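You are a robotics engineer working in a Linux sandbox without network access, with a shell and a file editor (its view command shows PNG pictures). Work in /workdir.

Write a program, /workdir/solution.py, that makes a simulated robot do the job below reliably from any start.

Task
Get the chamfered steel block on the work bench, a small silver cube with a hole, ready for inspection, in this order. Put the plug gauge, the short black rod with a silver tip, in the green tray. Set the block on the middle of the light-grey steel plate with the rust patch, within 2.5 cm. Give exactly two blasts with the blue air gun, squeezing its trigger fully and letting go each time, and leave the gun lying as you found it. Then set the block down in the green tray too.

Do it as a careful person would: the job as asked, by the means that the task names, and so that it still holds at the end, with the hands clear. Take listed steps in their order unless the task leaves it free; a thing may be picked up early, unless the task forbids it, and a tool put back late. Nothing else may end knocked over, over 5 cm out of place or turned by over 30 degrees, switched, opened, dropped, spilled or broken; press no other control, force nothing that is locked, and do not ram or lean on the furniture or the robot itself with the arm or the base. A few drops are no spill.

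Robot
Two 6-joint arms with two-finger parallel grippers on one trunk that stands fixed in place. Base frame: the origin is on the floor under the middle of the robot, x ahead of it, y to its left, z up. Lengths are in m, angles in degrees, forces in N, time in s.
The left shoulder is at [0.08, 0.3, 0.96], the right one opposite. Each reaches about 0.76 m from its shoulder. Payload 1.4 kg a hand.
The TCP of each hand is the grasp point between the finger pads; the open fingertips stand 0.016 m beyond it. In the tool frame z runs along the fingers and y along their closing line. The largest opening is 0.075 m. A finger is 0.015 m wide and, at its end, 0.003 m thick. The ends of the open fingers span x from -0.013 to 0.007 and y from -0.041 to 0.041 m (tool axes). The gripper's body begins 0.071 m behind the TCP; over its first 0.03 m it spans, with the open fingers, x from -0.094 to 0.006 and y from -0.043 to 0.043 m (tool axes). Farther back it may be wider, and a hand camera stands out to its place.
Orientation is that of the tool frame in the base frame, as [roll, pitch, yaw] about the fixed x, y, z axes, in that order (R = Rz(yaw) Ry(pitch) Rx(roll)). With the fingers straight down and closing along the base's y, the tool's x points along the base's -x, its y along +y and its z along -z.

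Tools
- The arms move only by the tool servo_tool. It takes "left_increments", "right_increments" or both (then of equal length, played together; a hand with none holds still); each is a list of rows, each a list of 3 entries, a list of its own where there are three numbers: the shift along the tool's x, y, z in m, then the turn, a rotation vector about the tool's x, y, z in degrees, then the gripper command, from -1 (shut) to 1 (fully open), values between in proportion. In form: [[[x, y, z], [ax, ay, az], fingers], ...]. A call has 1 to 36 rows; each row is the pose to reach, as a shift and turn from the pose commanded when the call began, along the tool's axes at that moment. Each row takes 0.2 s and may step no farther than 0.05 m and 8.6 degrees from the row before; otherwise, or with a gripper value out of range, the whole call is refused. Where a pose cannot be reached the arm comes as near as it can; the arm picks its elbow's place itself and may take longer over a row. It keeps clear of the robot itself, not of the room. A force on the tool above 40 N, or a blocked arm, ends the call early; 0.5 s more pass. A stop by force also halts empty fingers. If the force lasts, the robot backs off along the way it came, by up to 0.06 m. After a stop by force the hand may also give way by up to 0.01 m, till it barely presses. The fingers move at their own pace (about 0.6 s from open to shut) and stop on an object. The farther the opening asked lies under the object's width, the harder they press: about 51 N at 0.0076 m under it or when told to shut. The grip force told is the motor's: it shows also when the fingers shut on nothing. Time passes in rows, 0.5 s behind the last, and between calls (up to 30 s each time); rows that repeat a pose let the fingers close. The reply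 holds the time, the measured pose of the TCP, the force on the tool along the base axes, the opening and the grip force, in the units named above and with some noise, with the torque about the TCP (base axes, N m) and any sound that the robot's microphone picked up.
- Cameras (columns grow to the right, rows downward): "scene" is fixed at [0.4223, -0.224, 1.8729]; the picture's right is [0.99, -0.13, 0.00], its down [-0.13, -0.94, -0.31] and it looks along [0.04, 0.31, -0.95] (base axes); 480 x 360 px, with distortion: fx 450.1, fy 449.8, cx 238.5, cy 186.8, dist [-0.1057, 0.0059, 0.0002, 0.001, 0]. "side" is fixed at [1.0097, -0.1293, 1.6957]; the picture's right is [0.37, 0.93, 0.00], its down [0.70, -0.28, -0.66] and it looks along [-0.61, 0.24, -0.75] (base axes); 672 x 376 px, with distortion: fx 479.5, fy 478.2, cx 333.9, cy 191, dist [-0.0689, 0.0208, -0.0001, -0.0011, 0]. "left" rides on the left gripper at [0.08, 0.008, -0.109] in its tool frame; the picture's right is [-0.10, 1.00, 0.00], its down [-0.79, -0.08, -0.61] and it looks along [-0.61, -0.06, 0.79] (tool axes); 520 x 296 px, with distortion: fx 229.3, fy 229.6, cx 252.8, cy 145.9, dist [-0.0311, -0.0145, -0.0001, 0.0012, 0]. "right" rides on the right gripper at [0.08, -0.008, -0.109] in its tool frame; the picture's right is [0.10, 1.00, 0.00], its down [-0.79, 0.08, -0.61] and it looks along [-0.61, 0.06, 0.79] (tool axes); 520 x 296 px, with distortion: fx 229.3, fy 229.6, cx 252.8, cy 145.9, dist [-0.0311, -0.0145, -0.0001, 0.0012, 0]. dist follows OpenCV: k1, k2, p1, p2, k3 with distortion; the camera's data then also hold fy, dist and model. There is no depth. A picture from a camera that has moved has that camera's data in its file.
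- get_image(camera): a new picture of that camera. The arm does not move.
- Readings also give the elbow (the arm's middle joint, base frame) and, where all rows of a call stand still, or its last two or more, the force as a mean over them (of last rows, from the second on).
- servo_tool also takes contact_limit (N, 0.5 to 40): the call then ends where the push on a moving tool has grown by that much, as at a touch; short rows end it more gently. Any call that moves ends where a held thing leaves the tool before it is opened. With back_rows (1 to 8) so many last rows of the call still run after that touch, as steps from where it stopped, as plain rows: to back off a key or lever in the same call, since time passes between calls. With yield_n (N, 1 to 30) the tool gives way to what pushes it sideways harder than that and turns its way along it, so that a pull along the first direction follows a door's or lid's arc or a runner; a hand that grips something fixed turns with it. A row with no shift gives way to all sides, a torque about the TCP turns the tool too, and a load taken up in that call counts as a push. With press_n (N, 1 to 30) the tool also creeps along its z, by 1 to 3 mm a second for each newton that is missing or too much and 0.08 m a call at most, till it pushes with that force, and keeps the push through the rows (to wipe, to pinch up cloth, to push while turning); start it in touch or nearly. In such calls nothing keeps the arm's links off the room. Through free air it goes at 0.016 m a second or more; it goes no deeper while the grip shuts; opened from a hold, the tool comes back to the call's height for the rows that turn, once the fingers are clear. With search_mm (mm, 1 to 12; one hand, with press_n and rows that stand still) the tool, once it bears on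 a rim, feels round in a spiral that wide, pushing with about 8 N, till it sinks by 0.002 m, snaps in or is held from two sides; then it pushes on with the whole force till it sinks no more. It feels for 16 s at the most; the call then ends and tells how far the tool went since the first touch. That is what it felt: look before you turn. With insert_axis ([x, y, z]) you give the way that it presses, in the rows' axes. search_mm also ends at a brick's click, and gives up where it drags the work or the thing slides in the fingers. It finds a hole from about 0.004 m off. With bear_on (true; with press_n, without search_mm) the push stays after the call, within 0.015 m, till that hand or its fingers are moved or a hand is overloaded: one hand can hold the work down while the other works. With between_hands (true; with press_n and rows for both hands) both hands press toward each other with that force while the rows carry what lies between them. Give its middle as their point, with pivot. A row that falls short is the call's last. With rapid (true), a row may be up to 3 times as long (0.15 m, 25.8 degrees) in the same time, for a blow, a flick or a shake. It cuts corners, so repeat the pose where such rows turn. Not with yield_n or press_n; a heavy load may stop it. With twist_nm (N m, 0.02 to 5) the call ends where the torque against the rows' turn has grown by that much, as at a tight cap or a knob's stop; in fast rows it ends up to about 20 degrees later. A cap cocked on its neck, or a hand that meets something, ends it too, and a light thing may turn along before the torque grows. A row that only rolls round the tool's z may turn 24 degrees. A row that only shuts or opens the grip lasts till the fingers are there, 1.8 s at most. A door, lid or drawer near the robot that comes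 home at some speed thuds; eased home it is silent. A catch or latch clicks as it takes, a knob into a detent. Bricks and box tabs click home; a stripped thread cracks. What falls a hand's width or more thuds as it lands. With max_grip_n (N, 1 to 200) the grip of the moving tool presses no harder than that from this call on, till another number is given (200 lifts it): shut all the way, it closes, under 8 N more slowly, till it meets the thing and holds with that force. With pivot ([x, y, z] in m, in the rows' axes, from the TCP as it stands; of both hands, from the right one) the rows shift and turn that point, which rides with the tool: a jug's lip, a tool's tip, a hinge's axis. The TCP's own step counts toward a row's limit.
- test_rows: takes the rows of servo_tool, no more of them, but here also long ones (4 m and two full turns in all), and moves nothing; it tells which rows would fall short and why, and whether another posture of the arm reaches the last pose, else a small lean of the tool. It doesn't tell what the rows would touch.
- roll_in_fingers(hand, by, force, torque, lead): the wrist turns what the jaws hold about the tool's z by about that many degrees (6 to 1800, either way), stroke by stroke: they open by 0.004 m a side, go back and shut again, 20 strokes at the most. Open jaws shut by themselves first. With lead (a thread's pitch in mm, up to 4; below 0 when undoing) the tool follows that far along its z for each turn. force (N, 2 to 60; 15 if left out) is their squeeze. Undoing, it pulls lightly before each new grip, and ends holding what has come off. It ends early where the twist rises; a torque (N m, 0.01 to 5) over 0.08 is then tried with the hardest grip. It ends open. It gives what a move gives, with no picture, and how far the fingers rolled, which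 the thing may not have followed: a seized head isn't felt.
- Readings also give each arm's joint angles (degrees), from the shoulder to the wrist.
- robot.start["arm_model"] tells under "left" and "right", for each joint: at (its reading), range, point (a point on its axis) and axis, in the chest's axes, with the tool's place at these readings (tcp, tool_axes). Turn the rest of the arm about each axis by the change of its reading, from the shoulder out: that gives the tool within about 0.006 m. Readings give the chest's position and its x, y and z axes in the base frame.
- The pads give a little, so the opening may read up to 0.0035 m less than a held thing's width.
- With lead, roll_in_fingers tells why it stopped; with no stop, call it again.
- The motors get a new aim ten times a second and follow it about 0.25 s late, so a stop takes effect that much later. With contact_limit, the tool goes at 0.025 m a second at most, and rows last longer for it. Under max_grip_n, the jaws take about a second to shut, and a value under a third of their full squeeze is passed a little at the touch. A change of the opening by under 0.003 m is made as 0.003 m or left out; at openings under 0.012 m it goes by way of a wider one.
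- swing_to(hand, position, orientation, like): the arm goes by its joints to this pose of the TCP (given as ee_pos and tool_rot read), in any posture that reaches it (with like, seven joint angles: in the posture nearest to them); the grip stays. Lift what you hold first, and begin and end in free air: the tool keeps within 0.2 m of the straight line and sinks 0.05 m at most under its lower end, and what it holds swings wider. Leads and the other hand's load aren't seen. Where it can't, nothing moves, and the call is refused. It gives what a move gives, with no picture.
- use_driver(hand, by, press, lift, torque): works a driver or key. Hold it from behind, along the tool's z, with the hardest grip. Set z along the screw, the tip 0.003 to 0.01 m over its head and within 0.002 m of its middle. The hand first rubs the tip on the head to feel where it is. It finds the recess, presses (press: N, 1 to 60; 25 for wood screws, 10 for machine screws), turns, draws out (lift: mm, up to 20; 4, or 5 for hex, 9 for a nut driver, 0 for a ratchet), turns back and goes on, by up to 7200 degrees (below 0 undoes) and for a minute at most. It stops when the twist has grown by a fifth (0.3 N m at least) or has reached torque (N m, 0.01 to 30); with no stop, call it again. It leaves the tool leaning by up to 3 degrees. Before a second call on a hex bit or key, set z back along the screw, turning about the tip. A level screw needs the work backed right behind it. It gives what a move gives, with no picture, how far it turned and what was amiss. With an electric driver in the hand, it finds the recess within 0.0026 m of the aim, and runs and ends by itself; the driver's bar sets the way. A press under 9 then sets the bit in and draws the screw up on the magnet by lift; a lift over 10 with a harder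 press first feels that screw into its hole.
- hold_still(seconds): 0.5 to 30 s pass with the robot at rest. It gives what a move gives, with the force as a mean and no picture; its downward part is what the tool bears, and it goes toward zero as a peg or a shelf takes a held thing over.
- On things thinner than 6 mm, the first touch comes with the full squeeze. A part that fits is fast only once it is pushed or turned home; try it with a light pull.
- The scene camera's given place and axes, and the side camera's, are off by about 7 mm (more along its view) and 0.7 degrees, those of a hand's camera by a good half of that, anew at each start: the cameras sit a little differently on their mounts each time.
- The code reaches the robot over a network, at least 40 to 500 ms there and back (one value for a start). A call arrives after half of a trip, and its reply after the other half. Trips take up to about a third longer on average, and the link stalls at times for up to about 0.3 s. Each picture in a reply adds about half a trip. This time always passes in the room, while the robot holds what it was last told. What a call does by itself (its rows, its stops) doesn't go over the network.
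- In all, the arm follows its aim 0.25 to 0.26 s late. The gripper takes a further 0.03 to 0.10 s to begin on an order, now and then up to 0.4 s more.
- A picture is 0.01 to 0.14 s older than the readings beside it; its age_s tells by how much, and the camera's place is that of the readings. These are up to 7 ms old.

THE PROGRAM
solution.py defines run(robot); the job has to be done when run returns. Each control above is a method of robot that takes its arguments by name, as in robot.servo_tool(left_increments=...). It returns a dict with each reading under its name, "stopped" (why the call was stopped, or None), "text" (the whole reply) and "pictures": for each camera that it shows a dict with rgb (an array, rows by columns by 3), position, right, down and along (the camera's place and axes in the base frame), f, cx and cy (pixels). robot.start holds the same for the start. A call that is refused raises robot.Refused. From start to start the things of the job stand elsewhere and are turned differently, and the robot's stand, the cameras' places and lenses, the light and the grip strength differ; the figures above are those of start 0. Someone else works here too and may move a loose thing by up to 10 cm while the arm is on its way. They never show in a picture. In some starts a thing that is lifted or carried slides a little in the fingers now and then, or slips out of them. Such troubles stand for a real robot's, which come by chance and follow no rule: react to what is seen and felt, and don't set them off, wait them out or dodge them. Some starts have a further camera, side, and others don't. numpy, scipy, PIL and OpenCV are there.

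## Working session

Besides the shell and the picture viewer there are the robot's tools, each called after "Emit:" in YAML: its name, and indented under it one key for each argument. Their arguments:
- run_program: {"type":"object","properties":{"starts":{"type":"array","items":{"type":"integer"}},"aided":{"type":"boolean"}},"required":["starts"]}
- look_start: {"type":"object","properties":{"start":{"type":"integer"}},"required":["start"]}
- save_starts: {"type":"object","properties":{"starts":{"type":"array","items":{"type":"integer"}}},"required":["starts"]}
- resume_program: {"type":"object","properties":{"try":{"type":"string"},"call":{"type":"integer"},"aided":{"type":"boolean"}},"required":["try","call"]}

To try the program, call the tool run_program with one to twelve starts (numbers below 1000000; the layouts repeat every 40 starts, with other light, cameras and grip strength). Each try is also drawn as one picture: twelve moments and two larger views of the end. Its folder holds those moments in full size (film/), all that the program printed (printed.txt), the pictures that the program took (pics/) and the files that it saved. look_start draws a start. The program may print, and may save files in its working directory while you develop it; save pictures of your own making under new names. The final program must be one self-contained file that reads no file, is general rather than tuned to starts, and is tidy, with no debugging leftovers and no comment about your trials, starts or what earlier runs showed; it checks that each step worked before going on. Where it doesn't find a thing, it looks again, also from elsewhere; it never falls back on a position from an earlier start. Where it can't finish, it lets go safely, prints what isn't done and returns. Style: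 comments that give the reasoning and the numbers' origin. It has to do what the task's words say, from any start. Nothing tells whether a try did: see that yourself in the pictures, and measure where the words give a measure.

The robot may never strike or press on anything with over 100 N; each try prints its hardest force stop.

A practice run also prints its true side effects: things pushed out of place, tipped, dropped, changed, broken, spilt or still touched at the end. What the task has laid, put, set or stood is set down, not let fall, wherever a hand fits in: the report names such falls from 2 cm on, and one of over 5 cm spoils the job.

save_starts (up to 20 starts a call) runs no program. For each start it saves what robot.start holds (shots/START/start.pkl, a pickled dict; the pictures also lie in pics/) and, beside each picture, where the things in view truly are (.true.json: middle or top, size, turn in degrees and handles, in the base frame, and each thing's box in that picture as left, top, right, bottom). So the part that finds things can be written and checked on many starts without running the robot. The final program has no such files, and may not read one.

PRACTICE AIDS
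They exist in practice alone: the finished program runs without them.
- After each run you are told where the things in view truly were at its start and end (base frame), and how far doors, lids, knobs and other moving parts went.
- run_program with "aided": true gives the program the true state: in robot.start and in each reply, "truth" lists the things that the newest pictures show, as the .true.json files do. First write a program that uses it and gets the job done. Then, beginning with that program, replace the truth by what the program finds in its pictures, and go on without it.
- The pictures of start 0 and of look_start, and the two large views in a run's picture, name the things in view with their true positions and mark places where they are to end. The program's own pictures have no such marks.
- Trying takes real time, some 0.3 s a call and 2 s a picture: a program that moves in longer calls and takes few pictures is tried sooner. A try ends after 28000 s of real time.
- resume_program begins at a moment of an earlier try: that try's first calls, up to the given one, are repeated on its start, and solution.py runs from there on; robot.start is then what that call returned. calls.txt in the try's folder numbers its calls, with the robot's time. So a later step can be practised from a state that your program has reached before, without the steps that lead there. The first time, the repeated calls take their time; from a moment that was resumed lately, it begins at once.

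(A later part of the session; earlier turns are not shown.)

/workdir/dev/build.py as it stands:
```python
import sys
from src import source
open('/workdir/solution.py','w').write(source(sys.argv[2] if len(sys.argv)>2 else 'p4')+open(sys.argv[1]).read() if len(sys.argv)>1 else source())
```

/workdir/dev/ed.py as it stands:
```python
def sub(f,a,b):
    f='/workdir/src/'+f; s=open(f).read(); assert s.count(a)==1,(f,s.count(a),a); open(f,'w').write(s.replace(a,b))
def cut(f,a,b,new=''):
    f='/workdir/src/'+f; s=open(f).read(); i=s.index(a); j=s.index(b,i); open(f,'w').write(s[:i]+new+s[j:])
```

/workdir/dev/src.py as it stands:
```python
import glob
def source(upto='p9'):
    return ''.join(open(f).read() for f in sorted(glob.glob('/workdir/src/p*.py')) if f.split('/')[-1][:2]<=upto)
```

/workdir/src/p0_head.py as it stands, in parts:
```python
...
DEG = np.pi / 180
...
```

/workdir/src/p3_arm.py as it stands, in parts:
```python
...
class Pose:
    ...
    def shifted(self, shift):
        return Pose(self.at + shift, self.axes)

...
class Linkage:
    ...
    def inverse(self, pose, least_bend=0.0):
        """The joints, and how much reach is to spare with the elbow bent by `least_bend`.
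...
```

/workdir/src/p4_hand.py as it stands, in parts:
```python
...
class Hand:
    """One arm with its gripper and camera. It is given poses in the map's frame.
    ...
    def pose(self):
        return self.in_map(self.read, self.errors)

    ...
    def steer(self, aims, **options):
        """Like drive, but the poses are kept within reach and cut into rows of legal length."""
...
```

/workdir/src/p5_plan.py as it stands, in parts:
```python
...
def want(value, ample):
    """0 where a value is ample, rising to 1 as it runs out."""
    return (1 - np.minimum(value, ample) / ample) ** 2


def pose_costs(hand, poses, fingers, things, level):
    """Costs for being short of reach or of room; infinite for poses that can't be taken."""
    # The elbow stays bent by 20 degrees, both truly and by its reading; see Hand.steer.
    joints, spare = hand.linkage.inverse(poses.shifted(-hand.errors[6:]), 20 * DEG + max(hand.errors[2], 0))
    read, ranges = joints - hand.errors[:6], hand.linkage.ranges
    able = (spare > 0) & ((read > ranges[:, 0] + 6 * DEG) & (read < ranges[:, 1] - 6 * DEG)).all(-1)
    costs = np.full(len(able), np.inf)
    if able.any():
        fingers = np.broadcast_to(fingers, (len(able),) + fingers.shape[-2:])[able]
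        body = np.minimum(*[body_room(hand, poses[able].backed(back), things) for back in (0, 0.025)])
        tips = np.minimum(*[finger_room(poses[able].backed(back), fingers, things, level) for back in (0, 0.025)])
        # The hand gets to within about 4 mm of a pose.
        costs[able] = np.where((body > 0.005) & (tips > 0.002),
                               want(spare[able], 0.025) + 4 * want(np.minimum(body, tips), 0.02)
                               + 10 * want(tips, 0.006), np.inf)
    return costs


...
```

```bash
cd /workdir; cat src/p6*.py
```

```text
# ---------------------------------------------------------------------------------------------
# The job
# ---------------------------------------------------------------------------------------------

class Upset(Exception):
    """A step didn't go as planned. It is begun again after a fresh look."""


def unhindered(stopped):
    if stopped:
        raise Upset(stopped)


class Job:
    KINDS = (PLATE, TRAY, GUN, GAUGE, BLOCK)  # what may lie underneath is found first
    TRAVEL = BENCH + 0.13                     # an empty hand passes over the vice at this height
    # Outward turns of an arm from which its camera sees the bench, the middle of it first.
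    LOOKOUTS = np.array([-32, -10, -50, 12]) * DEG

    def __init__(self, robot):
        self.robot = robot
        self.hands = [Hand(robot, side) for side in ("left", "right")]
        self.scene = self.gun_as_found = None
        self.things = {}
        self.backdrops = {}
        self.doubted = {}  # where things lay when they last seemed to have been moved
        self.missed = []   # poses at which a grasp has failed
        self.drags = self.spreads = self.blasts = 0

    def all_but(self, kind=None):
        return [thing for thing in self.things.values() if thing.kind is not kind]

    # Finding things

    def scene_view(self):
        view = View(self.robot.get_image(camera="scene")["pictures"]["scene"])
        for hand in self.hands:
            for solid in hand.solids():
                view.cover(view.clear, solid, 1)
        return view

    def hand_view(self, hand, outward):
        """A wide stretch of bench as a hand sees it, or None if it can't tell where it is."""
        hand.move(hand.posture(outward, 0.5, BENCH + 0.14, 35 * DEG))
        view, known = hand.look(self.scene, self.all_but())
        hand.park()
        return view if known else None

    def views(self):
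        """Pictures to search in: from above, again with the arms farther back, then from the hands."""
        for outward in (20 * DEG, 50 * DEG):
            for hand in self.hands:
                hand.park(outward)
            self.scene = self.scene_view()
            yield self.scene
        yield from filter(None, (self.hand_view(hand, outward) for outward in self.LOOKOUTS for hand in self.hands))

    def fit(self, view, thing):
        if thing.kind in (BLOCK, GAUGE):
            supports = [self.things[kind] for kind in self.KINDS[:self.KINDS.index(thing.kind)] if kind in self.things]
            for _ in range(2):  # if it lies higher than thought, it is nearer along the line of sight
                level, sight = thing.at[2], view.position - thing.at
                thing = rested(thing, supports)
                thing = refine(view, replace(thing, at=thing.at + sight * [1, 1, 0] * (thing.at[2] - level) / sight[2]))
            return thing
        return refine(view, thing)

    def find(self, view, kind):
        """Look for a thing where it was last, and then everywhere. Returns it, or None."""
        bonus = np.zeros_like(view.grey)
        if view is self.scene and kind in self.backdrops:
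            bonus = 0.25 * self.backdrops[kind].presence(view)

        def likeness(fit):
            return fit.score * (two_toned(view, fit) if kind is GAUGE else 1)

        def merit(fit):
            under = bonus[view.silhouette(fit)]
            return likeness(fit) + under.sum() / max(under.size, 1)

        last = self.things.get(kind)
        fits = [self.fit(view, last)] if last else []
        # From one picture to the next, the score of a thing at rest changes by less than 0.08.
        if not fits or likeness(fits[0]) < max(last.score, kind.least + 0.15) - 0.08:
            fits += [self.fit(view, guess) for guess in likely_places(view, kind, bonus)]
        return max([fit for fit in fits if likeness(fit) > kind.least], key=merit, default=None)

    def survey(self):
        """Draw the hands back and find all things anew."""
        missing = list(self.KINDS)
        for view in self.views():
            for thing in filter(None, (self.find(view, kind) for kind in tuple(missing))):
                missing.remove(thing.kind)
                self.things[thing.kind] = thing
                self.backdrops.setdefault(thing.kind, Backdrop(self.scene, thing)).update(self.scene, thing)
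            if not missing:
                return
        self.things.pop(missing[0], None)
        raise Unfinished(f"the {missing[0].name} is nowhere to be seen")

    def calibrate(self, hand):
        if not any(self.hand_view(hand, outward) for outward in self.LOOKOUTS):
            raise Unfinished(f"the {hand.side} hand doesn't recognise the bench")

    def doubt(self, thing):
        """Break the step off for a new survey, unless the last one has already put the same
        doubt to rest: then the thing is merely hard to see with the arm out."""
        if thing.kind not in self.doubted or gap(self.doubted[thing.kind], thing) > 0.004:
            self.doubted[thing.kind] = thing
            raise Upset(f"the {thing.kind.name} isn't where it was")

    def confirm_from_above(self, thing):
        """Check that nobody has moved a thing since the last survey."""
        fit = refine(self.scene_view(), thing)
        if fit.score < 0.75 * thing.score or gap(fit, thing) > 0.004:
            self.doubt(thing)

    def confirm_target(self, target):
        """The same for the plate or the tray. The arm over it hides up to half its outline, so it
        counts as moved only if that outline fits clearly better somewhere else."""
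        view = self.scene_view()
        found = self.find(view, target.kind)
        if found and found.score > best_fit(view, target, 0.006, 0.001, span(4 * DEG, DEG)).score + 0.2:
            self.doubt(target)

    def confirm(self, hand, thing):
        """Check that a thing is still where the hand is heading.

        A steep hand sees the thing well but may hide it from the scene camera; a flat one sees
        little more than its side, but leaves it in view from above.
        """
        view, _ = hand.look(self.scene, self.all_but())
        fit = best_fit(view, thing, 0.012, 0.001, span(8 * DEG, 2 * DEG))
        if fit.score < 0.52 or gap(fit, thing) > 0.009:
            self.confirm_from_above(thing)

    def rests(self, kind, target):
        if kind not in self.things or target not in self.things:
            return False
        thing, under = self.things[kind], self.things[target]
        if target is PLATE:  # 25 mm are allowed; the rest is left for the error of measuring
            return gap(thing, under) < 0.017
        return thing.at[2] < TRAY_FLOOR + MM and (abs(under.to_own(thing.vertices)[:, :2]) < TRAY_OUTSIDE).all()

    # Handling

    def come_to(self, hand, pose, thing, opening=OPEN):
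        """Bring the hand to a pose by a thing. The last stretch goes one way only, since the
        joints' friction throws the hand off by up to a centimetre whenever they turn back."""
        hover = pose.backed(APPROACH)
        unhindered(hand.move(hover.at_height(max(self.TRAVEL, hover.at[2] + 0.02))))
        for back in (APPROACH, 0.04):
            unhindered(hand.move(pose.backed(back), speed=0.1))
            self.confirm(hand, thing)
        if opening < OPEN:
            hand.set_fingers(opening)
        for back in (0.022, 0.010, 0, 0, 0):
            goal = pose.backed(back)
            if np.linalg.norm(hand.pose.at - goal.at) > 0.004 or hand.pose.angle_to(goal) > 1.5 * DEG:
                unhindered(hand.move(goal, speed=0.05))
            # In free air, friction holds the hand 15 mm above its command at the most.
            if hand.sag < -0.025 and hand.pose.at[2] > pose.at[2] + 0.006:
                self.missed.append(pose)
                raise Upset("the fingers came down on something")

    def carry(self, plan, thing):
        hand = plan.hand
        self.come_to(hand, plan.grasp, thing, plan.opening)
        hand.set_fingers(0)
        # The gauge's tip is 5 mm thinner than its handle; a leaning block is up to 14 mm wider.
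        if not -0.009 < hand.opening - thing.kind.width < (0.016 if thing.kind is BLOCK else 0.004):
            self.missed.append(plan.grasp)
            raise Upset(f"the fingers didn't close on the {thing.kind.name}")
        taken, placed = hand.pose, carried(hand.pose, thing, plan.spot, plan.swing)
        load = hand.as_load(thing)
        slid = self.bring_over(hand, placed, load)
        try:
            self.confirm_target(plan.target)
        except Upset:  # the one place known to be free is where it came from
            self.bring_over(hand, taken, load)
            raise
        unhindered(hand.move(placed.shifted((slid + 0.008) * UP), speed=0.05))
        self.things[thing.kind] = replace(thing, at=plan.spot, yaw=thing.yaw + plan.swing)
        unhindered(hand.bear_down(placed, 0.012))
        hand.relax()
        hand.set_fingers(min(hand.opening + RELEASE, OPEN))

    def bring_over(self, hand, goal, load):
        """Carry a load until it is over a goal. Returns how far it has slid in the fingers.

        That, and the arm's sag, which changes with its reach, are made up for every 7 cm.
        """
        hold, slid = -(load.vertices @ goal.axes[2]).min(), 0.0
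        for _ in range(12):
            height = carrying_height(hand, goal, hold + slid, self.all_but(load.kind))
            # As the arm bends, it also draws the load back. Short steps keep that to a few mm.
            unhindered(hand.rise(hand.pose.at_height(height), step=0.014))
            seen, left = hand.slide(load), np.linalg.norm((goal.at - hand.pose.at)[:2])
            if seen > slid + 0.007:  # less than that is within the error of the grasp
                slid = seen
            elif left > 0.012:
                unhindered(hand.move(hand.pose.towards(goal, 1 / np.ceil(left / 0.07)).at_height(height)))
            else:
                break
        return slid

    def drag(self, hand, pose, way):
        """Draw the block along the bench with one fingertip on its top."""
        self.come_to(hand, pose.shifted(0.012 * UP), self.things[BLOCK])
        self.drags += 1
        unhindered(hand.bear_down(pose, 0.045))
        pressed = hand.pose
        count = int(np.linalg.norm(way) / 0.012) + 1
        for piece in range(1, count + 1):
            unhindered(hand.move(pressed.shifted(way * piece / count), speed=0.03))
            if hand.pose.at[2] < pressed.at[2] - 0.005:  # the finger is sliding over the edge
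                break
        hand.relax()

    def spread(self, hand, pose):
        """Ease plate and tray apart, by a centimetre or so each, with the backs of the fingers."""
        self.come_to(hand, pose, self.things[GAUGE], opening=0)
        self.spreads += 1
        for opening in (0.025, 0.035, 0.045, 0.025):
            hand.set_fingers(opening)

    def withdraw(self, hand):
        """Set down what the hand may still hold, and go straight up, so that the fingers don't
        scrape along what they have let go."""
        if hand.fingers == -1:
            if hand.opening > 0.008:
                hand.bear_down(hand.pose, 0.014)
                hand.relax()
            hand.set_fingers(min(hand.opening + RELEASE, OPEN))
        if hand.pose.at[2] < BENCH + 0.09:
            hand.rise(hand.pose.shifted(0.045 * UP))
        if hand.fingers < 1:
            hand.set_fingers(OPEN)

    # Steps

    def block_spot(self):
        """Where in the tray the block will best be set down."""
        hand = min(self.hands, key=lambda hand: np.linalg.norm(hand.linkage.base - self.things[TRAY].at))
        at = self.things[PLATE].to_map([0, 0, PLATE.height])
        plan = plan_transfer(self.hands, Thing(BLOCK, at, hand.bearing(at)), self.things[TRAY], self.all_but(GAUGE))
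        return plan.spot if plan else None

    def put(self, kind, target):
        """Take a thing to the target, or first make that possible."""
        thing, plate, tray = self.things[kind], self.things[PLATE], self.things[TRAY]
        keep_free = self.block_spot() if kind is GAUGE else None
        plan = plan_transfer(self.hands, thing, self.things[target], self.all_but(), self.missed, keep_free)
        if not plan and target is TRAY and not self.rests(kind, PLATE):  # the other hand may pass it on
            plan = plan_transfer(self.hands, thing, plate, self.all_but(), self.missed)
        # A plan costs 1 to 4 where there is ample room and reach.
        cost, on_bench = plan.cost if plan else np.inf, thing.at[2] < TRAY_FLOOR
        if on_bench and kind is BLOCK and (not plan or (cost > 7 and self.drags < 3)):
            way_out = plan_drag(self.hands, thing, self.all_but(BLOCK))
            if way_out:
                return self.drag(*way_out)
        if on_bench and kind is GAUGE and cost > 5 and self.spreads < 2:
            way_out = plan_spread(self.hands, thing, plate, tray, self.all_but())
            if way_out:
                return self.spread(*way_out)
        if not plan:
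            raise Unfinished(f"no hand can take the {kind.name} to the {target.name}")
        return self.carry(plan, thing)

    def blow(self):
        gun = self.things[GUN]
        plan = plan_squeeze(self.hands, gun, self.all_but())
        if not plan:
            raise Unfinished("no hand can get at the air gun's trigger")
        hand, pose = plan
        self.come_to(hand, pose, gun)
        self.confirm_from_above(self.things[BLOCK])
        # The squeeze pulls the soft arm aside, and a hand may have brushed the hose before. While
        # the gun is held it is therefore put back as it was found, unless that is so far off that
        # someone else must have moved it. Letting go turns it by about -5 degrees.
        found = self.gun_as_found if gap(self.gun_as_found, gun) < 0.06 else gun
        home = Pose(found.to_map(gun.to_own(pose.at)), turn(2, found.yaw - gun.yaw + 5 * DEG) @ pose.axes)
        while self.blasts < 2:
            # The trigger clicks at the end of its travel. Handle and trigger together then
            # measure about 37 mm here, against 53 mm at rest and 24 mm for the handle alone.
            squeezed = "click" in hand.set_fingers(0) or 0.031 < hand.opening < 0.041
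            if squeezed:
                self.blasts += 1
                hand.settle(home)
            hand.set_fingers(OPEN)
            if not squeezed:
                raise Upset("the trigger didn't go home")
        # The trigger's spring throws the handle against its finger, which would rub the gun round
        # on the way up. Half of the 22 mm that the fingers have to spare takes it clear.
        hand.settle(home.shifted(-0.010 * home.axes[:, 1]))

    def steps_left(self):
        """What the last survey shows still to be done, in order, each with the way to do it."""
        blown = self.blasts >= 2
        steps = [("plug gauge into the tray", self.rests(GAUGE, TRAY), partial(self.put, GAUGE, TRAY)),
                 ("block onto the plate", blown or self.rests(BLOCK, PLATE), partial(self.put, BLOCK, PLATE)),
                 ("two blasts", blown, self.blow),
                 ("block into the tray", blown and self.rests(BLOCK, TRAY), partial(self.put, BLOCK, TRAY))]
        return {name: step for name, done, step in steps if not done}

    def do(self):
        self.survey()
        self.gun_as_found = self.things[GUN]
        for hand in self.hands:
            self.calibrate(hand)
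        for _ in range(24):  # six goes for each step
            steps = list(self.steps_left().values())
            if not steps:
                return
            try:
                steps[0]()
            except (Upset, self.robot.Refused) as upset:
                print("Looking again:", upset)
            for hand in self.hands:
                self.withdraw(hand)
            self.survey()
        if self.steps_left():
            raise Unfinished("too many goes have failed")

    def stand_clear(self):
        for hand in self.hands:
            with suppress(self.robot.Refused):
                self.withdraw(hand)
                hand.park()


def run(robot):
    job = Job(robot)
    try:
        job.do()
    except (Unfinished, robot.Refused) as why:
        job.stand_clear()
        print(f"Stopped, because {why}. Not done: {', '.join(job.steps_left()) or 'the last check'}.")
    else:
        print("Done: the plug gauge and the block are in the tray, and two blasts were given.")
```

```bash
cd /workdir/dev; cat > /tmp/e1.py <<'EOF'
from ed import *
sub('p5_plan.py','''    # The elbow stays bent by 20 degrees, both truly and by its reading; see Hand.steer.
    joints, spare = hand.linkage.inverse(poses.shifted(-hand.errors[6:]), 20 * DEG + max(hand.errors[2], 0))''','''    # The elbow stays bent by 13 degrees, both truly and by its reading; see Hand.steer.
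    joints, spare = hand.linkage.inverse(poses.shifted(-hand.errors[6:]), 13 * DEG + max(hand.errors[2], 0))''')
sub('p5_plan.py','''        # The hand gets to within about 4 mm of a pose.
        costs[able] = np.where((body > 0.005) & (tips > 0.002),
                               want(spare[able], 0.025) + 4 * want(np.minimum(body, tips), 0.02)
                               + 10 * want(tips, 0.006), np.inf)''','''        # The hand gets to within about 4 mm of a pose, so the last few millimetres count most.
        cramped = 4 * want(np.minimum(body, tips), 0.02) + 10 * want(tips, 0.006)
        stretched = want(spare[able], 0.025) + 4 * want(spare[able], 0.008)
        costs[able] = np.where((body > 0.005) & (tips > 0.002), cramped + stretched, np.inf)''')
EOF
PYTHONPATH=. python3 /tmp/e1.py; time python3 t_plan.py
```

```text
0: l30c1.1 r44c0.5 G30/35 l30c0.7 | 1: l35c1.1 r48c3.1 G30/35 l30c0.9 | 2: l40c1.5 r40c0.3 G35/35 l40c1.0 | 3: l35c1.2 r44c1.4 G30/35 l35c0.8 | 4: l55c19.8 r55c3.6 G30/35 l58c8.4 | 5: l44c1.7 r48c0.8 G30/35 l44c1.1 | 6: l35c1.5 r48c1.0 G30/35 l35c0.9 | 7: l35c1.5 r44c1.6 G30/35 l35c1.0 | 8: l40c1.2 r55c2.7 G35/35 l40c0.9 | 9: l40c1.2 r30c0.0 G30/35 l30c0.8 | 10: l48c2.6 D80/50 D68/50 D60/50 r52c1.9 G44/35 l48c1.5 | 11: l40c1.3 r40c0.3 G35/35 l40c0.9 | 12: l48c2.2 r48c1.3 G44/35 l48c1.3 | 13: l30c1.1 r35c0.3 G30/35 l30c0.9 | 14: l40c1.5 r55c3.6 G35/35 l40c1.0 | 15: l40c1.7 D66/50 l52c1.7 G40/35 l30c0.9 | 16: l30c1.1 r30c0.1 G30/35 l30c0.7 | 17: l40c1.6 D68/50 r55c2.2 G44/35 l44c1.2 | 18: l40c1.5 r40c0.3 G35/35 l40c1.1 | 19: l30c1.4 r48c1.4 G30/35 l30c0.8 | 20: l40c1.5 r44c0.5 G30/35 l35c0.9 | 21: l40c1.2 D64/50 r52c2.7 G35/35 l40c1.0 | 22: l30c1.1 r40c0.9 G30/35 l30c0.7 | 23: l35c1.3 r30c0.0 G30/35 l35c0.9 | 24: l40c1.3 D70/50 r55c2.5 G35/35 l40c0.9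 | 25: l40c1.4 l58c6.1 G35/35 l40c1.0 | 26: l35c1.3 r44c0.9 G30/35 l35c0.9 | 27: l48c1.8 r48c1.3 G44/35 l48c1.5 | 28: l35c1.0 r44c1.1 G30/35 l35c0.8 | 29: l48c2.6 D80/50 D68/50 r52c2.3 G44/35 l48c1.6 | 30: l40c1.3 D70/50 r55c5.1 G35/35 l40c0.9 | 31: l48c2.1 r48c2.3 G44/35 l48c1.5 | 32: l40c1.1 r48c4.1 G35/35 l35c0.8 | 33: l35c1.5 r52c1.0 G30/35 l35c0.9 | 34: l44c1.7 r48c3.3 G30/35 l44c1.1 | 35: l44c2.2 r52c1.4 G30/35 l44c1.3 | 36: l35c1.0 D62/50 r55c2.9 G30/35 l30c0.8 | 37: l35c1.2 D62/50 l48c2.0 G40/35 l30c0.8 | 38: l35c1.7 r55c4.4 G35/35 l35c1.2 | 39: l35c1.2 D64/50 l55c2.5 G35/35 l35c0.8
real	2m19.912s
user	4m30.988s
sys	0m3.450s
```

```bash
cd /workdir/dev; python3 build.py log.py p9; cat log.py; cat rep.py; python3 -c "import ast;ast.parse(open('/workdir/solution.py').read())"
```

```text
# ---- dev logging
np.set_printoptions(suppress=True,linewidth=200)
_log=open('log.txt','w')
def L(*a): print(*a,file=_log,flush=True)
def _st(h):
    p=h.pose
    return f"{h.side[0]} t{h.reply['t']:.1f} at {(p.at*1000).round(1)} tilt {np.arccos(-p.axes[2,2])/DEG:.1f} lead {((h.aim.at-h.read.at)*1000).round(0)} op {h.opening*1000:.1f} {h.reply.get('stopped') or ''}{' OUT' if 'out of reach' in h.reply.get('text','') else ''}"
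def _wrap(cls,name,post):
    f=getattr(cls,name)
    def g(self,*a,**k):
        try: r=f(self,*a,**k)
        except (Upset,Unfinished) as e:
            L('!!',name,e); raise
        post(self,r,*a,**k); return r
    setattr(cls,name,g)
def _txt(h):
    t=h.reply['text']; m=re.findall(r'[^\n]*(?:sound|hear|hiss|thud|click)[^\n]*',t)
    return ' '.join(m)[:200]
_wrap(Hand,'move',lambda h,r,*p,**k:L('  move',_st(h),'err',((h.pose.at-p[-1].at)*1000).round(1),f'{h.pose.angle_to(p[-1])/DEG:.1f}'))
_wrap(Hand,'drive',lambda h,r,*p,**k:_txt(h) and L('  SOUND',_txt(h)))
_wrap(Hand,'set_fingers',lambda h,r,o:L(' fingers',o,_st(h),h.reply[h.side+'_grip_force'],_txt(h)))
_wrap(Hand,'bear_down',lambda h,r,p,d:L(' down',_st(h),'dz %.1f'%((h.pose.at[2]-p.at[2])*1000)))
_look=Hand.look
def _l(h,*a,**k):
    b=h.pose; r=_look(h,*a,**k); L(' look',r[1],((h.pose.at-b.at)*1000).round(1),h.mount_shift*1000); return r
Hand.look=_l
def _th(t): return f"{t.kind.name} {(t.at*1000).round(0)} {t.yaw/DEG:.0f} s{t.score:.2f}"+(f" lean{np.arccos(t.lean[2,2])/DEG:.0f}" if t.lean[2,2]<.999 else "")
_wrap(Job,'survey',lambda j,r:L('SURVEY',' | '.join(_th(t) for t in j.things.values())))
_bf=best_fit
def best_fit(view,thing,reach,*a):
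    f=_bf(view,thing,reach,*a)
    if reach>.01: L(' fit',thing.kind.name,((f.at-thing.at)*1000).round(1),f'{(f.yaw-thing.yaw)/DEG:.0f} s{f.score:.2f}')
    return f
_pt=plan_transfer
def plan_transfer(hands,thing,target,*a):
    p=_pt(hands,thing,target,*a)
    L('PLAN',thing.kind.name,target.kind.name,p and f"{p.hand.side} cost {p.cost:.1f} tilt {np.arccos(-p.grasp.axes[2,2])/DEG:.0f} grasp {((p.grasp.at-thing.at)*1000).round(0)} spot {(target.to_own(p.spot)*1000).round(0)} swing {wrap(p.swing)/DEG:.0f} open {p.opening*1000:.0f}")
    return p
_pd=plan_drag
def plan_drag(*a):
    p=_pd(*a); L('DRAG',p and f"{p[0].side} tilt {np.arccos(-p[1].axes[2,2])/DEG:.0f} xz {p[1].axes[:,0].round(2)} way {(p[2]*1000).round(0)}"); return p
_ps=plan_squeeze
def plan_squeeze(hands,gun,*a):
    p=_ps(hands,gun,*a); L('GUN',p and f"{p[0].side} tilt {np.arccos(-p[1].axes[2,2])/DEG:.0f} head {wrap(np.arctan2(p[1].axes[1,2],p[1].axes[0,2])-gun.yaw)/DEG:.0f}"); return p
_sp=plan_spread
def plan_spread(hands,gauge,*a):
    p=_sp(hands,gauge,*a); L('SPREAD',p and f"{p[0].side} tilt {np.arccos(-p[1].axes[2,2])/DEG:.0f} at {((p[1].at-gauge.at)*1000).round()}"); return p
_fd=Job.find
def _find(j,v,k):
    f=_fd(j,v,k)
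    if v is not j.scene: L(' FIND',k.name,f and _th(f),'gap %.0f'%(gap(f,j.things[k])*1000) if f and k in j.things else '')
    return f
Job.find=_find
_rf=Job.confirm_from_above
def _cfa(j,t):
    import builtins
    global refine
    r0=refine
    def r1(v,t):
        f=r0(v,t); L(' above',t.kind.name,f'{f.score/t.score:.2f} gap {gap(f,t)*1000:.0f}'); return f
    refine=r1
    try: _rf(j,t)
    finally: refine=r0
Job.confirm_from_above=_cfa
for _n_ in ('put','blow'): _wrap(Job,_n_,lambda *a,**k:None)
_sl_=Hand.slide
def _slide(h,load):
    r=_sl_(h,load); L(f' slide {r*1000:.0f} under {(h.pose.at[2]+(load.vertices@h.pose.axes[2]).min())*1000:.0f}'); return r
Hand.slide=_slide
"""short digest of runs: python3 rep.py first [last]"""
import sys,glob,re
a=int(sys.argv[1]); b=int(sys.argv[2]) if len(sys.argv)>2 else 9999
for d in sorted(glob.glob('/workdir/runs/*_start*'),key=lambda d:int(d.split('/')[-1].split('_')[0])):
    n=int(d.split('/')[-1].split('_')[0])
    if not a<=n<=b: continue
    try: Ls=open(d+'/log.txt').read().splitlines()
    except OSError: print(d,'no log'); continue
    o=[]; gun=[]
    for i,l in enumerate(Ls):
        l=l.strip()
        if l.startswith('PLAN'):
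            if l.startswith('PLAN block tray') and Ls[i+1].startswith('PLAN plug'): continue
            m=re.match(r'PLAN (\w+).* (\w+) (left|right) cost (\S+) tilt (\d+)',l)
            o.append(f'[{m[1][0]}>{m[2][0]} {m[3][0]} c{m[4]} t{m[5]}]' if m else '[NONE]')
        elif l.startswith(('DRAG','GUN','SPREAD')): o.append('['+l+']')
        elif l.startswith('!!'): o.append(l[:90])
        elif l.startswith('above'): o.append('ab'+l.split()[-3]+'/'+l.split()[-1])
        elif l.startswith('FIND'): o.append('F'+(re.search(r' s(\d\.\d+)',l)[1]+'/'+l.split()[-1] if 'None' not in l else 'none'))
        elif l.startswith('look False'): o.append('LOOKFAIL')
        elif l.startswith('fit'): o.append(re.search(r's(\d\.\d+)',l)[1])
        elif l.startswith('fingers 0 '): o.append('op'+re.search(r'op (\S+)',l)[1])
        elif l.startswith('slide'): o.append(l.split()[1]+'^'+l.split()[3][1:])
        elif l.startswith('down'): o.append('dz'+l.split('dz ')[1])
        elif l.startswith('SOUND'): o.append('<'+l[13:30]+'>')
        elif l.startswith('SURVEY'):
            m=re.search(r'air gun \[(.*?)\] (\S+)',l); gun.append(m[2])
    print(d.split('/')[-1],' '.join(o),'gunyaw',gun[:1],gun[-1:])
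```

Emit:
run_program:
  starts: [78,55,44,50,69,61,64,67]

```text
start 78: the program ran to its end; ended at 303 s after 181 calls; force stops 0; side effects: none; picture: runs/032_start78/film.png
truly, at the start (base frame, m): plug gauge middle [0.56, 0.05, 0.925], turned 180.0 degrees; green tray middle [0.552, 0.332, 0.914], turned 96.0 degrees; chamfered steel block middle [0.724, -0.149, 0.918], turned -85.0 degrees; steel plate middle [0.56, 0.05, 0.908], turned -90.0 degrees; blue air gun trigger middle [0.584, -0.129, 0.91], turned to -0.0 degrees (shut 0.0, open 14.0); green tray top [0.552, 0.332, 0.902], turned 95.0 degrees; air blow gun middle [0.552, -0.145, 0.911], turned -1.0 degrees; steel slug middle [0.521, 0.53, 0.908], turned 180.0 degrees; steel slug middle [0.54, 0.511, 0.908], turned 180.0 degrees; scrap tin middle [0.54, 0.53, 0.93], turned -180.0 degrees; steel slug middle [0.54, 0.549, 0.908], turned -180.0 degrees; steel slug middle [0.559, 0.53, 0.908], turned 180.0 degrees
truly, at the end (base frame, m): plug gauge middle [0.532, 0.381, 0.912], turned -172.0 degrees; green tray middle [0.552, 0.332, 0.914], turned 96.0 degrees; chamfered steel block middle [0.532, 0.266, 0.922], turned -6.0 degrees; steel plate middle [0.56, 0.05, 0.908], turned -90.0 degrees; blue air gun trigger middle [0.578, -0.138, 0.91], turned to -0.0 degrees (shut 0.0, open 14.0); green tray top [0.552, 0.332, 0.902], turned 95.0 degrees; steel slug middle [0.521, 0.53, 0.908], turned 180.0 degrees; steel slug middle [0.54, 0.511, 0.908], turned 180.0 degrees; scrap tin middle [0.54, 0.53, 0.93], turned -180.0 degrees; steel slug middle [0.54, 0.549, 0.908], turned -180.0 degrees; steel slug middle [0.559, 0.53, 0.908], turned 180.0 degrees; air blow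 gun middle [0.545, -0.152, 0.911], turned -5.0 degrees; wire brush middle [0.63, 0.71, 0.92], turned -100.0 degrees; vice jaw middle [0.788, 0.41, 0.943], slid to 0.0 (shut -0.03, open 0.052)
truly, parts that move: blue air gun trigger turns from 0 (shut) to 14 (open) degrees: -0 at the start, -0 to 14 on the way, -0 at the end; vice jaw slides from -30 (shut) to 52 (open) mm: 0 at the start, 0 to 0 on the way, 0 at the end; vice crank turns from 0 (shut) to 360 (open) degrees: 0 at the start, 0 to 0 on the way, 0 at the end
Done: the plug gauge and the block are in the tray, and two blasts were given.

start 55: the program ran to its end; ended at 290 s after 229 calls; force stops 0; side effects: none; picture: runs/032_start55/film.png
truly, at the start (base frame, m): plug gauge middle [0.56, 0.1, 0.925], turned 180.0 degrees; green tray middle [0.641, 0.3, 0.914], turned 167.0 degrees; chamfered steel block middle [0.733, 0.08, 0.918], turned 147.0 degrees; steel plate middle [0.56, 0.1, 0.908], turned -90.0 degrees; blue air gun trigger middle [0.586, -0.08, 0.91], turned to -0.0 degrees (shut 0.0, open 14.0); green tray top [0.641, 0.3, 0.902], turned 166.0 degrees; air blow gun middle [0.553, -0.095, 0.911], turned -4.0 degrees; steel slug middle [0.521, 0.58, 0.908], turned 180.0 degrees; scrap tin middle [0.54, 0.58, 0.93], turned -180.0 degrees; steel slug middle [0.559, 0.58, 0.908], turned 180.0 degrees; steel slug middle [0.54, 0.599, 0.908], turned -180.0 degrees; vice jaw middle [0.788, 0.46, 0.943], slid to 0.0 (shut -0.03, open 0.052)
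truly, at the end (base frame, m): plug gauge middle [0.703, 0.321, 0.912], turned -177.0 degrees; green tray middle [0.641, 0.3, 0.914], turned 167.0 degrees; chamfered steel block middle [0.614, 0.274, 0.922], turned 178.0 degrees; steel plate middle [0.56, 0.1, 0.908], turned -90.0 degrees; blue air gun trigger middle [0.584, -0.084, 0.91], turned to -0.0 degrees (shut 0.0, open 14.0); green tray top [0.641, 0.3, 0.902], turned 166.0 degrees; steel slug middle [0.521, 0.58, 0.908], turned 180.0 degrees; scrap tin middle [0.54, 0.58, 0.93], turned -180.0 degrees; steel slug middle [0.54, 0.599, 0.908], turned -180.0 degrees; steel slug middle [0.559, 0.58, 0.908], turned 180.0 degrees; air blow gun middle [0.55, -0.094, 0.911], turned -11.0 degrees
truly, parts that move: blue air gun trigger turns from 0 (shut) to 14 (open) degrees: -0 at the start, -0 to 14 on the way, -0 at the end; vice jaw slides from -30 (shut) to 52 (open) mm: 0 at the start, 0 to 0 on the way, 0 at the end; vice crank turns from 0 (shut) to 360 (open) degrees: 0 at the start, 0 to 0 on the way, 0 at the end
Looking again: the block isn't where it was
Looking again: stopped in row 2 (left hand): the arm was blocked; the commanded pose is now the measured one
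Done: the plug gauge and the block are in the tray, and two blasts were given.

start 44: the program ran to its end; ended at 225 s after 155 calls; force stops 0; side effects: none; picture: runs/032_start44/film.png
truly, at the start (base frame, m): plug gauge middle [0.608, 0.099, 0.925], turned 135.0 degrees; green tray middle [0.793, 0.163, 0.914], turned 134.0 degrees; chamfered steel block middle [0.654, -0.132, 0.918], turned 149.0 degrees; steel plate middle [0.608, 0.099, 0.908], turned -135.0 degrees; blue air gun trigger middle [0.499, -0.046, 0.91], turned to -0.0 degrees (shut 0.0, open 14.0); green tray top [0.793, 0.163, 0.902], turned 133.0 degrees; air blow gun middle [0.465, -0.033, 0.911], turned -49.0 degrees
truly, at the end (base frame, m): plug gauge middle [0.745, 0.201, 0.912], turned 170.0 degrees; green tray middle [0.793, 0.163, 0.914], turned 134.0 degrees; chamfered steel block middle [0.607, 0.099, 0.934], turned 135.0 degrees; steel plate middle [0.608, 0.099, 0.908], turned -135.0 degrees; blue air gun trigger middle [0.5, -0.051, 0.91], turned to -0.0 degrees (shut 0.0, open 14.0); green tray top [0.793, 0.163, 0.902], turned 133.0 degrees; air blow gun middle [0.468, -0.034, 0.911], turned -56.0 degrees
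truly, parts that move: blue air gun trigger turns from 0 (shut) to 14 (open) degrees: -0 at the start, -0 to 14 on the way, -0 at the end; vice jaw slides from -30 (shut) to 52 (open) mm: 0 at the start, 0 to 0 on the way, 0 at the end; vice crank turns from 0 (shut) to 360 (open) degrees: 0 at the start, 0 to 0 on the way, 0 at the end
Stopped, because no hand can take the block to the tray. Not done: block into the tray.

start 50: the program ran to its end; ended at 339 s after 263 calls; force stops 0; side effects: none; picture: runs/032_start50/film.png
truly, at the start (base frame, m): plug gauge middle [0.61, 0.0, 0.925], turned 180.0 degrees; green tray middle [0.64, 0.204, 0.914], turned -11.0 degrees; chamfered steel block middle [0.807, -0.112, 0.918], turned -129.0 degrees; steel plate middle [0.61, 0.0, 0.908], turned -90.0 degrees; blue air gun trigger middle [0.636, -0.18, 0.91], turned to -0.0 degrees (shut 0.0, open 14.0); green tray top [0.64, 0.204, 0.902], turned -12.0 degrees; steel slug middle [0.571, 0.48, 0.908], turned 180.0 degrees; steel slug middle [0.59, 0.461, 0.908], turned 180.0 degrees; air blow gun middle [0.603, -0.195, 0.911], turned -4.0 degrees; scrap tin middle [0.59, 0.48, 0.93], turned -180.0 degrees; steel slug middle [0.59, 0.499, 0.908], turned -180.0 degrees; steel slug middle [0.609, 0.48, 0.908], turned 180.0 degrees; wire brush middle [0.68, 0.66, 0.92], turned -100.0 degrees
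truly, at the end (base frame, m): plug gauge middle [0.598, 0.26, 0.912], turned 176.0 degrees; green tray middle [0.64, 0.204, 0.914], turned -11.0 degrees; chamfered steel block middle [0.622, 0.171, 0.922], turned -102.0 degrees; steel plate middle [0.61, 0.0, 0.908], turned -90.0 degrees; blue air gun trigger middle [0.63, -0.182, 0.91], turned to -0.0 degrees (shut 0.0, open 14.0); green tray top [0.64, 0.204, 0.902], turned -12.0 degrees; steel slug middle [0.571, 0.48, 0.908], turned 180.0 degrees; scrap tin middle [0.59, 0.48, 0.93], turned -180.0 degrees; steel slug middle [0.59, 0.461, 0.908], turned 180.0 degrees; steel slug middle [0.59, 0.499, 0.908], turned -180.0 degrees; steel slug middle [0.609, 0.48, 0.908], turned 180.0 degrees; air blow gun middle [0.597, -0.196, 0.911], turned -6.0 degrees; wire brush middle [0.68, 0.66, 0.92], turned -100.0 degrees
truly, parts that move: blue air gun trigger turns from 0 (shut) to 14 (open) degrees: -0 at the start, -0 to 14 on the way, -0 at the end; vice jaw slides from -30 (shut) to 52 (open) mm: 0 at the start, 0 to 0 on the way, 0 at the end; vice crank turns from 0 (shut) to 360 (open) degrees: 0 at the start, 0 to 0 on the way, 0 at the end
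Looking again: the plug gauge isn't where it was
Looking again: the block isn't where it was
Done: the plug gauge and the block are in the tray, and two blasts were given.

start 69: the program ran to its end; ended at 320 s after 245 calls; force stops 0; side effects: none; picture: runs/032_start69/film.png
truly, at the start (base frame, m): plug gauge middle [0.61, 0.0, 0.925], turned 180.0 degrees; green tray middle [0.647, 0.209, 0.914], turned -23.0 degrees; chamfered steel block middle [0.798, -0.074, 0.918], turned -151.0 degrees; steel plate middle [0.61, 0.0, 0.908], turned -90.0 degrees; blue air gun trigger middle [0.636, -0.18, 0.91], turned to -0.0 degrees (shut 0.0, open 14.0); green tray top [0.647, 0.209, 0.902], turned -24.0 degrees; steel slug middle [0.571, 0.48, 0.908], turned 180.0 degrees; steel slug middle [0.59, 0.461, 0.908], turned 180.0 degrees; air blow gun middle [0.603, -0.195, 0.911], turned -4.0 degrees; scrap tin middle [0.59, 0.48, 0.93], turned -180.0 degrees; steel slug middle [0.59, 0.499, 0.908], turned -180.0 degrees; steel slug middle [0.609, 0.48, 0.908], turned 180.0 degrees; wire brush middle [0.68, 0.66, 0.92], turned -100.0 degrees; vice jaw middle [0.838, 0.36, 0.943], slid to 0.0 (shut -0.03, open 0.052)
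truly, at the end (base frame, m): plug gauge middle [0.712, 0.217, 0.912], turned -178.0 degrees; green tray middle [0.647, 0.209, 0.914], turned -23.0 degrees; chamfered steel block middle [0.612, 0.187, 0.922], turned -102.0 degrees; steel plate middle [0.61, 0.0, 0.908], turned -90.0 degrees; blue air gun trigger middle [0.631, -0.182, 0.91], turned to -0.0 degrees (shut 0.0, open 14.0); green tray top [0.647, 0.209, 0.902], turned -24.0 degrees; steel slug middle [0.571, 0.48, 0.908], turned 180.0 degrees; scrap tin middle [0.59, 0.48, 0.93], turned -180.0 degrees; steel slug middle [0.59, 0.461, 0.908], turned 180.0 degrees; steel slug middle [0.59, 0.499, 0.908], turned -180.0 degrees; steel slug middle [0.609, 0.48, 0.908], turned 180.0 degrees; air blow gun middle [0.597, -0.193, 0.911], turned -10.0 degrees; wire brush middle [0.68, 0.66, 0.92], turned -100.0 degrees
truly, parts that move: blue air gun trigger turns from 0 (shut) to 14 (open) degrees: -0 at the start, -0 to 14 on the way, -0 at the end; vice jaw slides from -30 (shut) to 52 (open) mm: 0 at the start, 0 to 0 on the way, 0 at the end; vice crank turns from 0 (shut) to 360 (open) degrees: 0 at the start, 0 to 0 on the way, 0 at the end
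Looking again: the block isn't where it was
Looking again: the block isn't where it was
Done: the plug gauge and the block are in the tray, and two blasts were given.

start 61: the program ran to its end; ended at 285 s after 224 calls; force stops 0; side effects: none; picture: runs/032_start61/film.png
truly, at the start (base frame, m): plug gauge middle [0.56, 0.0, 0.925], turned 180.0 degrees; green tray middle [0.621, 0.182, 0.914], turned -178.0 degrees; chamfered steel block middle [0.708, -0.04, 0.918], turned 165.0 degrees; steel plate middle [0.56, 0.0, 0.908], turned -90.0 degrees; blue air gun trigger middle [0.586, -0.18, 0.91], turned to -0.0 degrees (shut 0.0, open 14.0); green tray top [0.621, 0.182, 0.902], turned -179.0 degrees; air blow gun middle [0.553, -0.195, 0.911], turned -4.0 degrees; scrap tin middle [0.54, 0.48, 0.93], turned -180.0 degrees; steel slug middle [0.54, 0.499, 0.908], turned -180.0 degrees; vice jaw middle [0.788, 0.36, 0.943], slid to 0.0 (shut -0.03, open 0.052); wire brush middle [0.63, 0.66, 0.92], turned -100.0 degrees
truly, at the end (base frame, m): plug gauge middle [0.67, 0.189, 0.912], turned 169.0 degrees; green tray middle [0.621, 0.182, 0.914], turned -178.0 degrees; chamfered steel block middle [0.568, 0.147, 0.922], turned -106.0 degrees; steel plate middle [0.56, 0.0, 0.908], turned -90.0 degrees; blue air gun trigger middle [0.578, -0.187, 0.91], turned to -0.0 degrees (shut 0.0, open 14.0); green tray top [0.621, 0.182, 0.902], turned -179.0 degrees; scrap tin middle [0.54, 0.48, 0.93], turned -180.0 degrees; steel slug middle [0.54, 0.499, 0.908], turned -180.0 degrees; air blow gun middle [0.545, -0.202, 0.911], turned -4.0 degrees; wire brush middle [0.63, 0.66, 0.92], turned -100.0 degrees
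truly, parts that move: blue air gun trigger turns from 0 (shut) to 14 (open) degrees: -0 at the start, -0 to 14 on the way, -0 at the end; vice jaw slides from -30 (shut) to 52 (open) mm: 0 at the start, 0 to 0 on the way, 0 at the end; vice crank turns from 0 (shut) to 360 (open) degrees: 0 at the start, 0 to 0 on the way, 0 at the end
Looking again: the block isn't where it was
Done: the plug gauge and the block are in the tray, and two blasts were given.

start 64: the program ran to its end; ended at 263 s after 207 calls; force stops 0; side effects: none; picture: runs/032_start64/film.png
truly, at the start (base frame, m): plug gauge middle [0.56, 0.0, 0.925], turned 180.0 degrees; green tray middle [0.61, 0.175, 0.914], turned -180.0 degrees; chamfered steel block middle [0.748, -0.052, 0.918], turned 109.0 degrees; steel plate middle [0.56, 0.0, 0.908], turned -90.0 degrees; blue air gun trigger middle [0.586, -0.18, 0.91], turned to -0.0 degrees (shut 0.0, open 14.0); green tray top [0.61, 0.175, 0.902], turned 179.0 degrees; air blow gun middle [0.553, -0.195, 0.911], turned -4.0 degrees; scrap tin middle [0.54, 0.48, 0.93], turned -180.0 degrees; steel slug middle [0.559, 0.48, 0.908], turned 180.0 degrees; steel slug middle [0.54, 0.499, 0.908], turned -180.0 degrees; wire brush middle [0.63, 0.66, 0.92], turned -100.0 degrees; vice jaw middle [0.788, 0.36, 0.943], slid to 0.0 (shut -0.03, open 0.052)
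truly, at the end (base frame, m): plug gauge middle [0.659, 0.195, 0.912], turned 170.0 degrees; green tray middle [0.61, 0.175, 0.914], turned 180.0 degrees; chamfered steel block middle [0.57, 0.139, 0.922], turned 163.0 degrees; steel plate middle [0.56, 0.0, 0.908], turned -90.0 degrees; blue air gun trigger middle [0.58, -0.189, 0.91], turned to -0.0 degrees (shut 0.0, open 14.0); green tray top [0.61, 0.175, 0.902], turned 179.0 degrees; scrap tin middle [0.54, 0.48, 0.93], turned -180.0 degrees; steel slug middle [0.54, 0.499, 0.908], turned -180.0 degrees; steel slug middle [0.559, 0.48, 0.908], turned 180.0 degrees; air blow gun middle [0.546, -0.202, 0.911], turned -7.0 degrees; wire brush middle [0.63, 0.66, 0.92], turned -100.0 degrees
truly, parts that move: blue air gun trigger turns from 0 (shut) to 14 (open) degrees: -0 at the start, -0 to 14 on the way, -0 at the end; vice jaw slides from -30 (shut) to 52 (open) mm: 0 at the start, 0 to 0 on the way, 0 at the end; vice crank turns from 0 (shut) to 360 (open) degrees: 0 at the start, 0 to 0 on the way, 0 at the end
Looking again: the block isn't where it was
Done: the plug gauge and the block are in the tray, and two blasts were given.

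start 67: the program ran to its end; ended at 237 s after 189 calls; force stops 0; side effects: none; picture: runs/032_start67/film.png
truly, at the start (base frame, m): plug gauge middle [0.61, 0.0, 0.925], turned 180.0 degrees; green tray middle [0.635, 0.184, 0.914], turned -174.0 degrees; chamfered steel block middle [0.615, -0.119, 0.918], turned -64.0 degrees; steel plate middle [0.61, 0.0, 0.908], turned -90.0 degrees; blue air gun trigger middle [0.636, -0.18, 0.91], turned to -0.0 degrees (shut 0.0, open 14.0); green tray top [0.635, 0.184, 0.902], turned -175.0 degrees; steel slug middle [0.571, 0.48, 0.908], turned 180.0 degrees; air blow gun middle [0.603, -0.195, 0.911], turned -4.0 degrees; scrap tin middle [0.59, 0.48, 0.93], turned -180.0 degrees; steel slug middle [0.59, 0.499, 0.908], turned -180.0 degrees; steel slug middle [0.609, 0.48, 0.908], turned 180.0 degrees; wire brush middle [0.68, 0.66, 0.92], turned -100.0 degrees; vice jaw middle [0.838, 0.36, 0.943], slid to 0.0 (shut -0.03, open 0.052)
truly, at the end (base frame, m): plug gauge middle [0.679, 0.201, 0.912], turned 141.0 degrees; green tray middle [0.635, 0.184, 0.914], turned -174.0 degrees; chamfered steel block middle [0.599, 0.141, 0.922], turned -15.0 degrees; steel plate middle [0.61, 0.0, 0.908], turned -90.0 degrees; blue air gun trigger middle [0.631, -0.188, 0.91], turned to -0.0 degrees (shut 0.0, open 14.0); green tray top [0.635, 0.184, 0.902], turned -175.0 degrees; steel slug middle [0.571, 0.48, 0.908], turned 180.0 degrees; scrap tin middle [0.59, 0.48, 0.93], turned -180.0 degrees; steel slug middle [0.59, 0.499, 0.908], turned -180.0 degrees; steel slug middle [0.609, 0.48, 0.908], turned 180.0 degrees; air blow gun middle [0.598, -0.202, 0.911], turned -4.0 degrees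; wire brush middle [0.68, 0.66, 0.92], turned -100.0 degrees
truly, parts that move: blue air gun trigger turns from 0 (shut) to 14 (open) degrees: -0 at the start, -0 to 14 on the way, -0 at the end; vice jaw slides from -30 (shut) to 52 (open) mm: 0 at the start, 0 to 0 on the way, 0 at the end; vice crank turns from 0 (shut) to 360 (open) degrees: 0 at the start, 0 to 0 on the way, 0 at the end
Looking again: the block isn't where it was
Looking again: the block isn't where it was
Done: the plug gauge and the block are in the tray, and two blasts were given.
```

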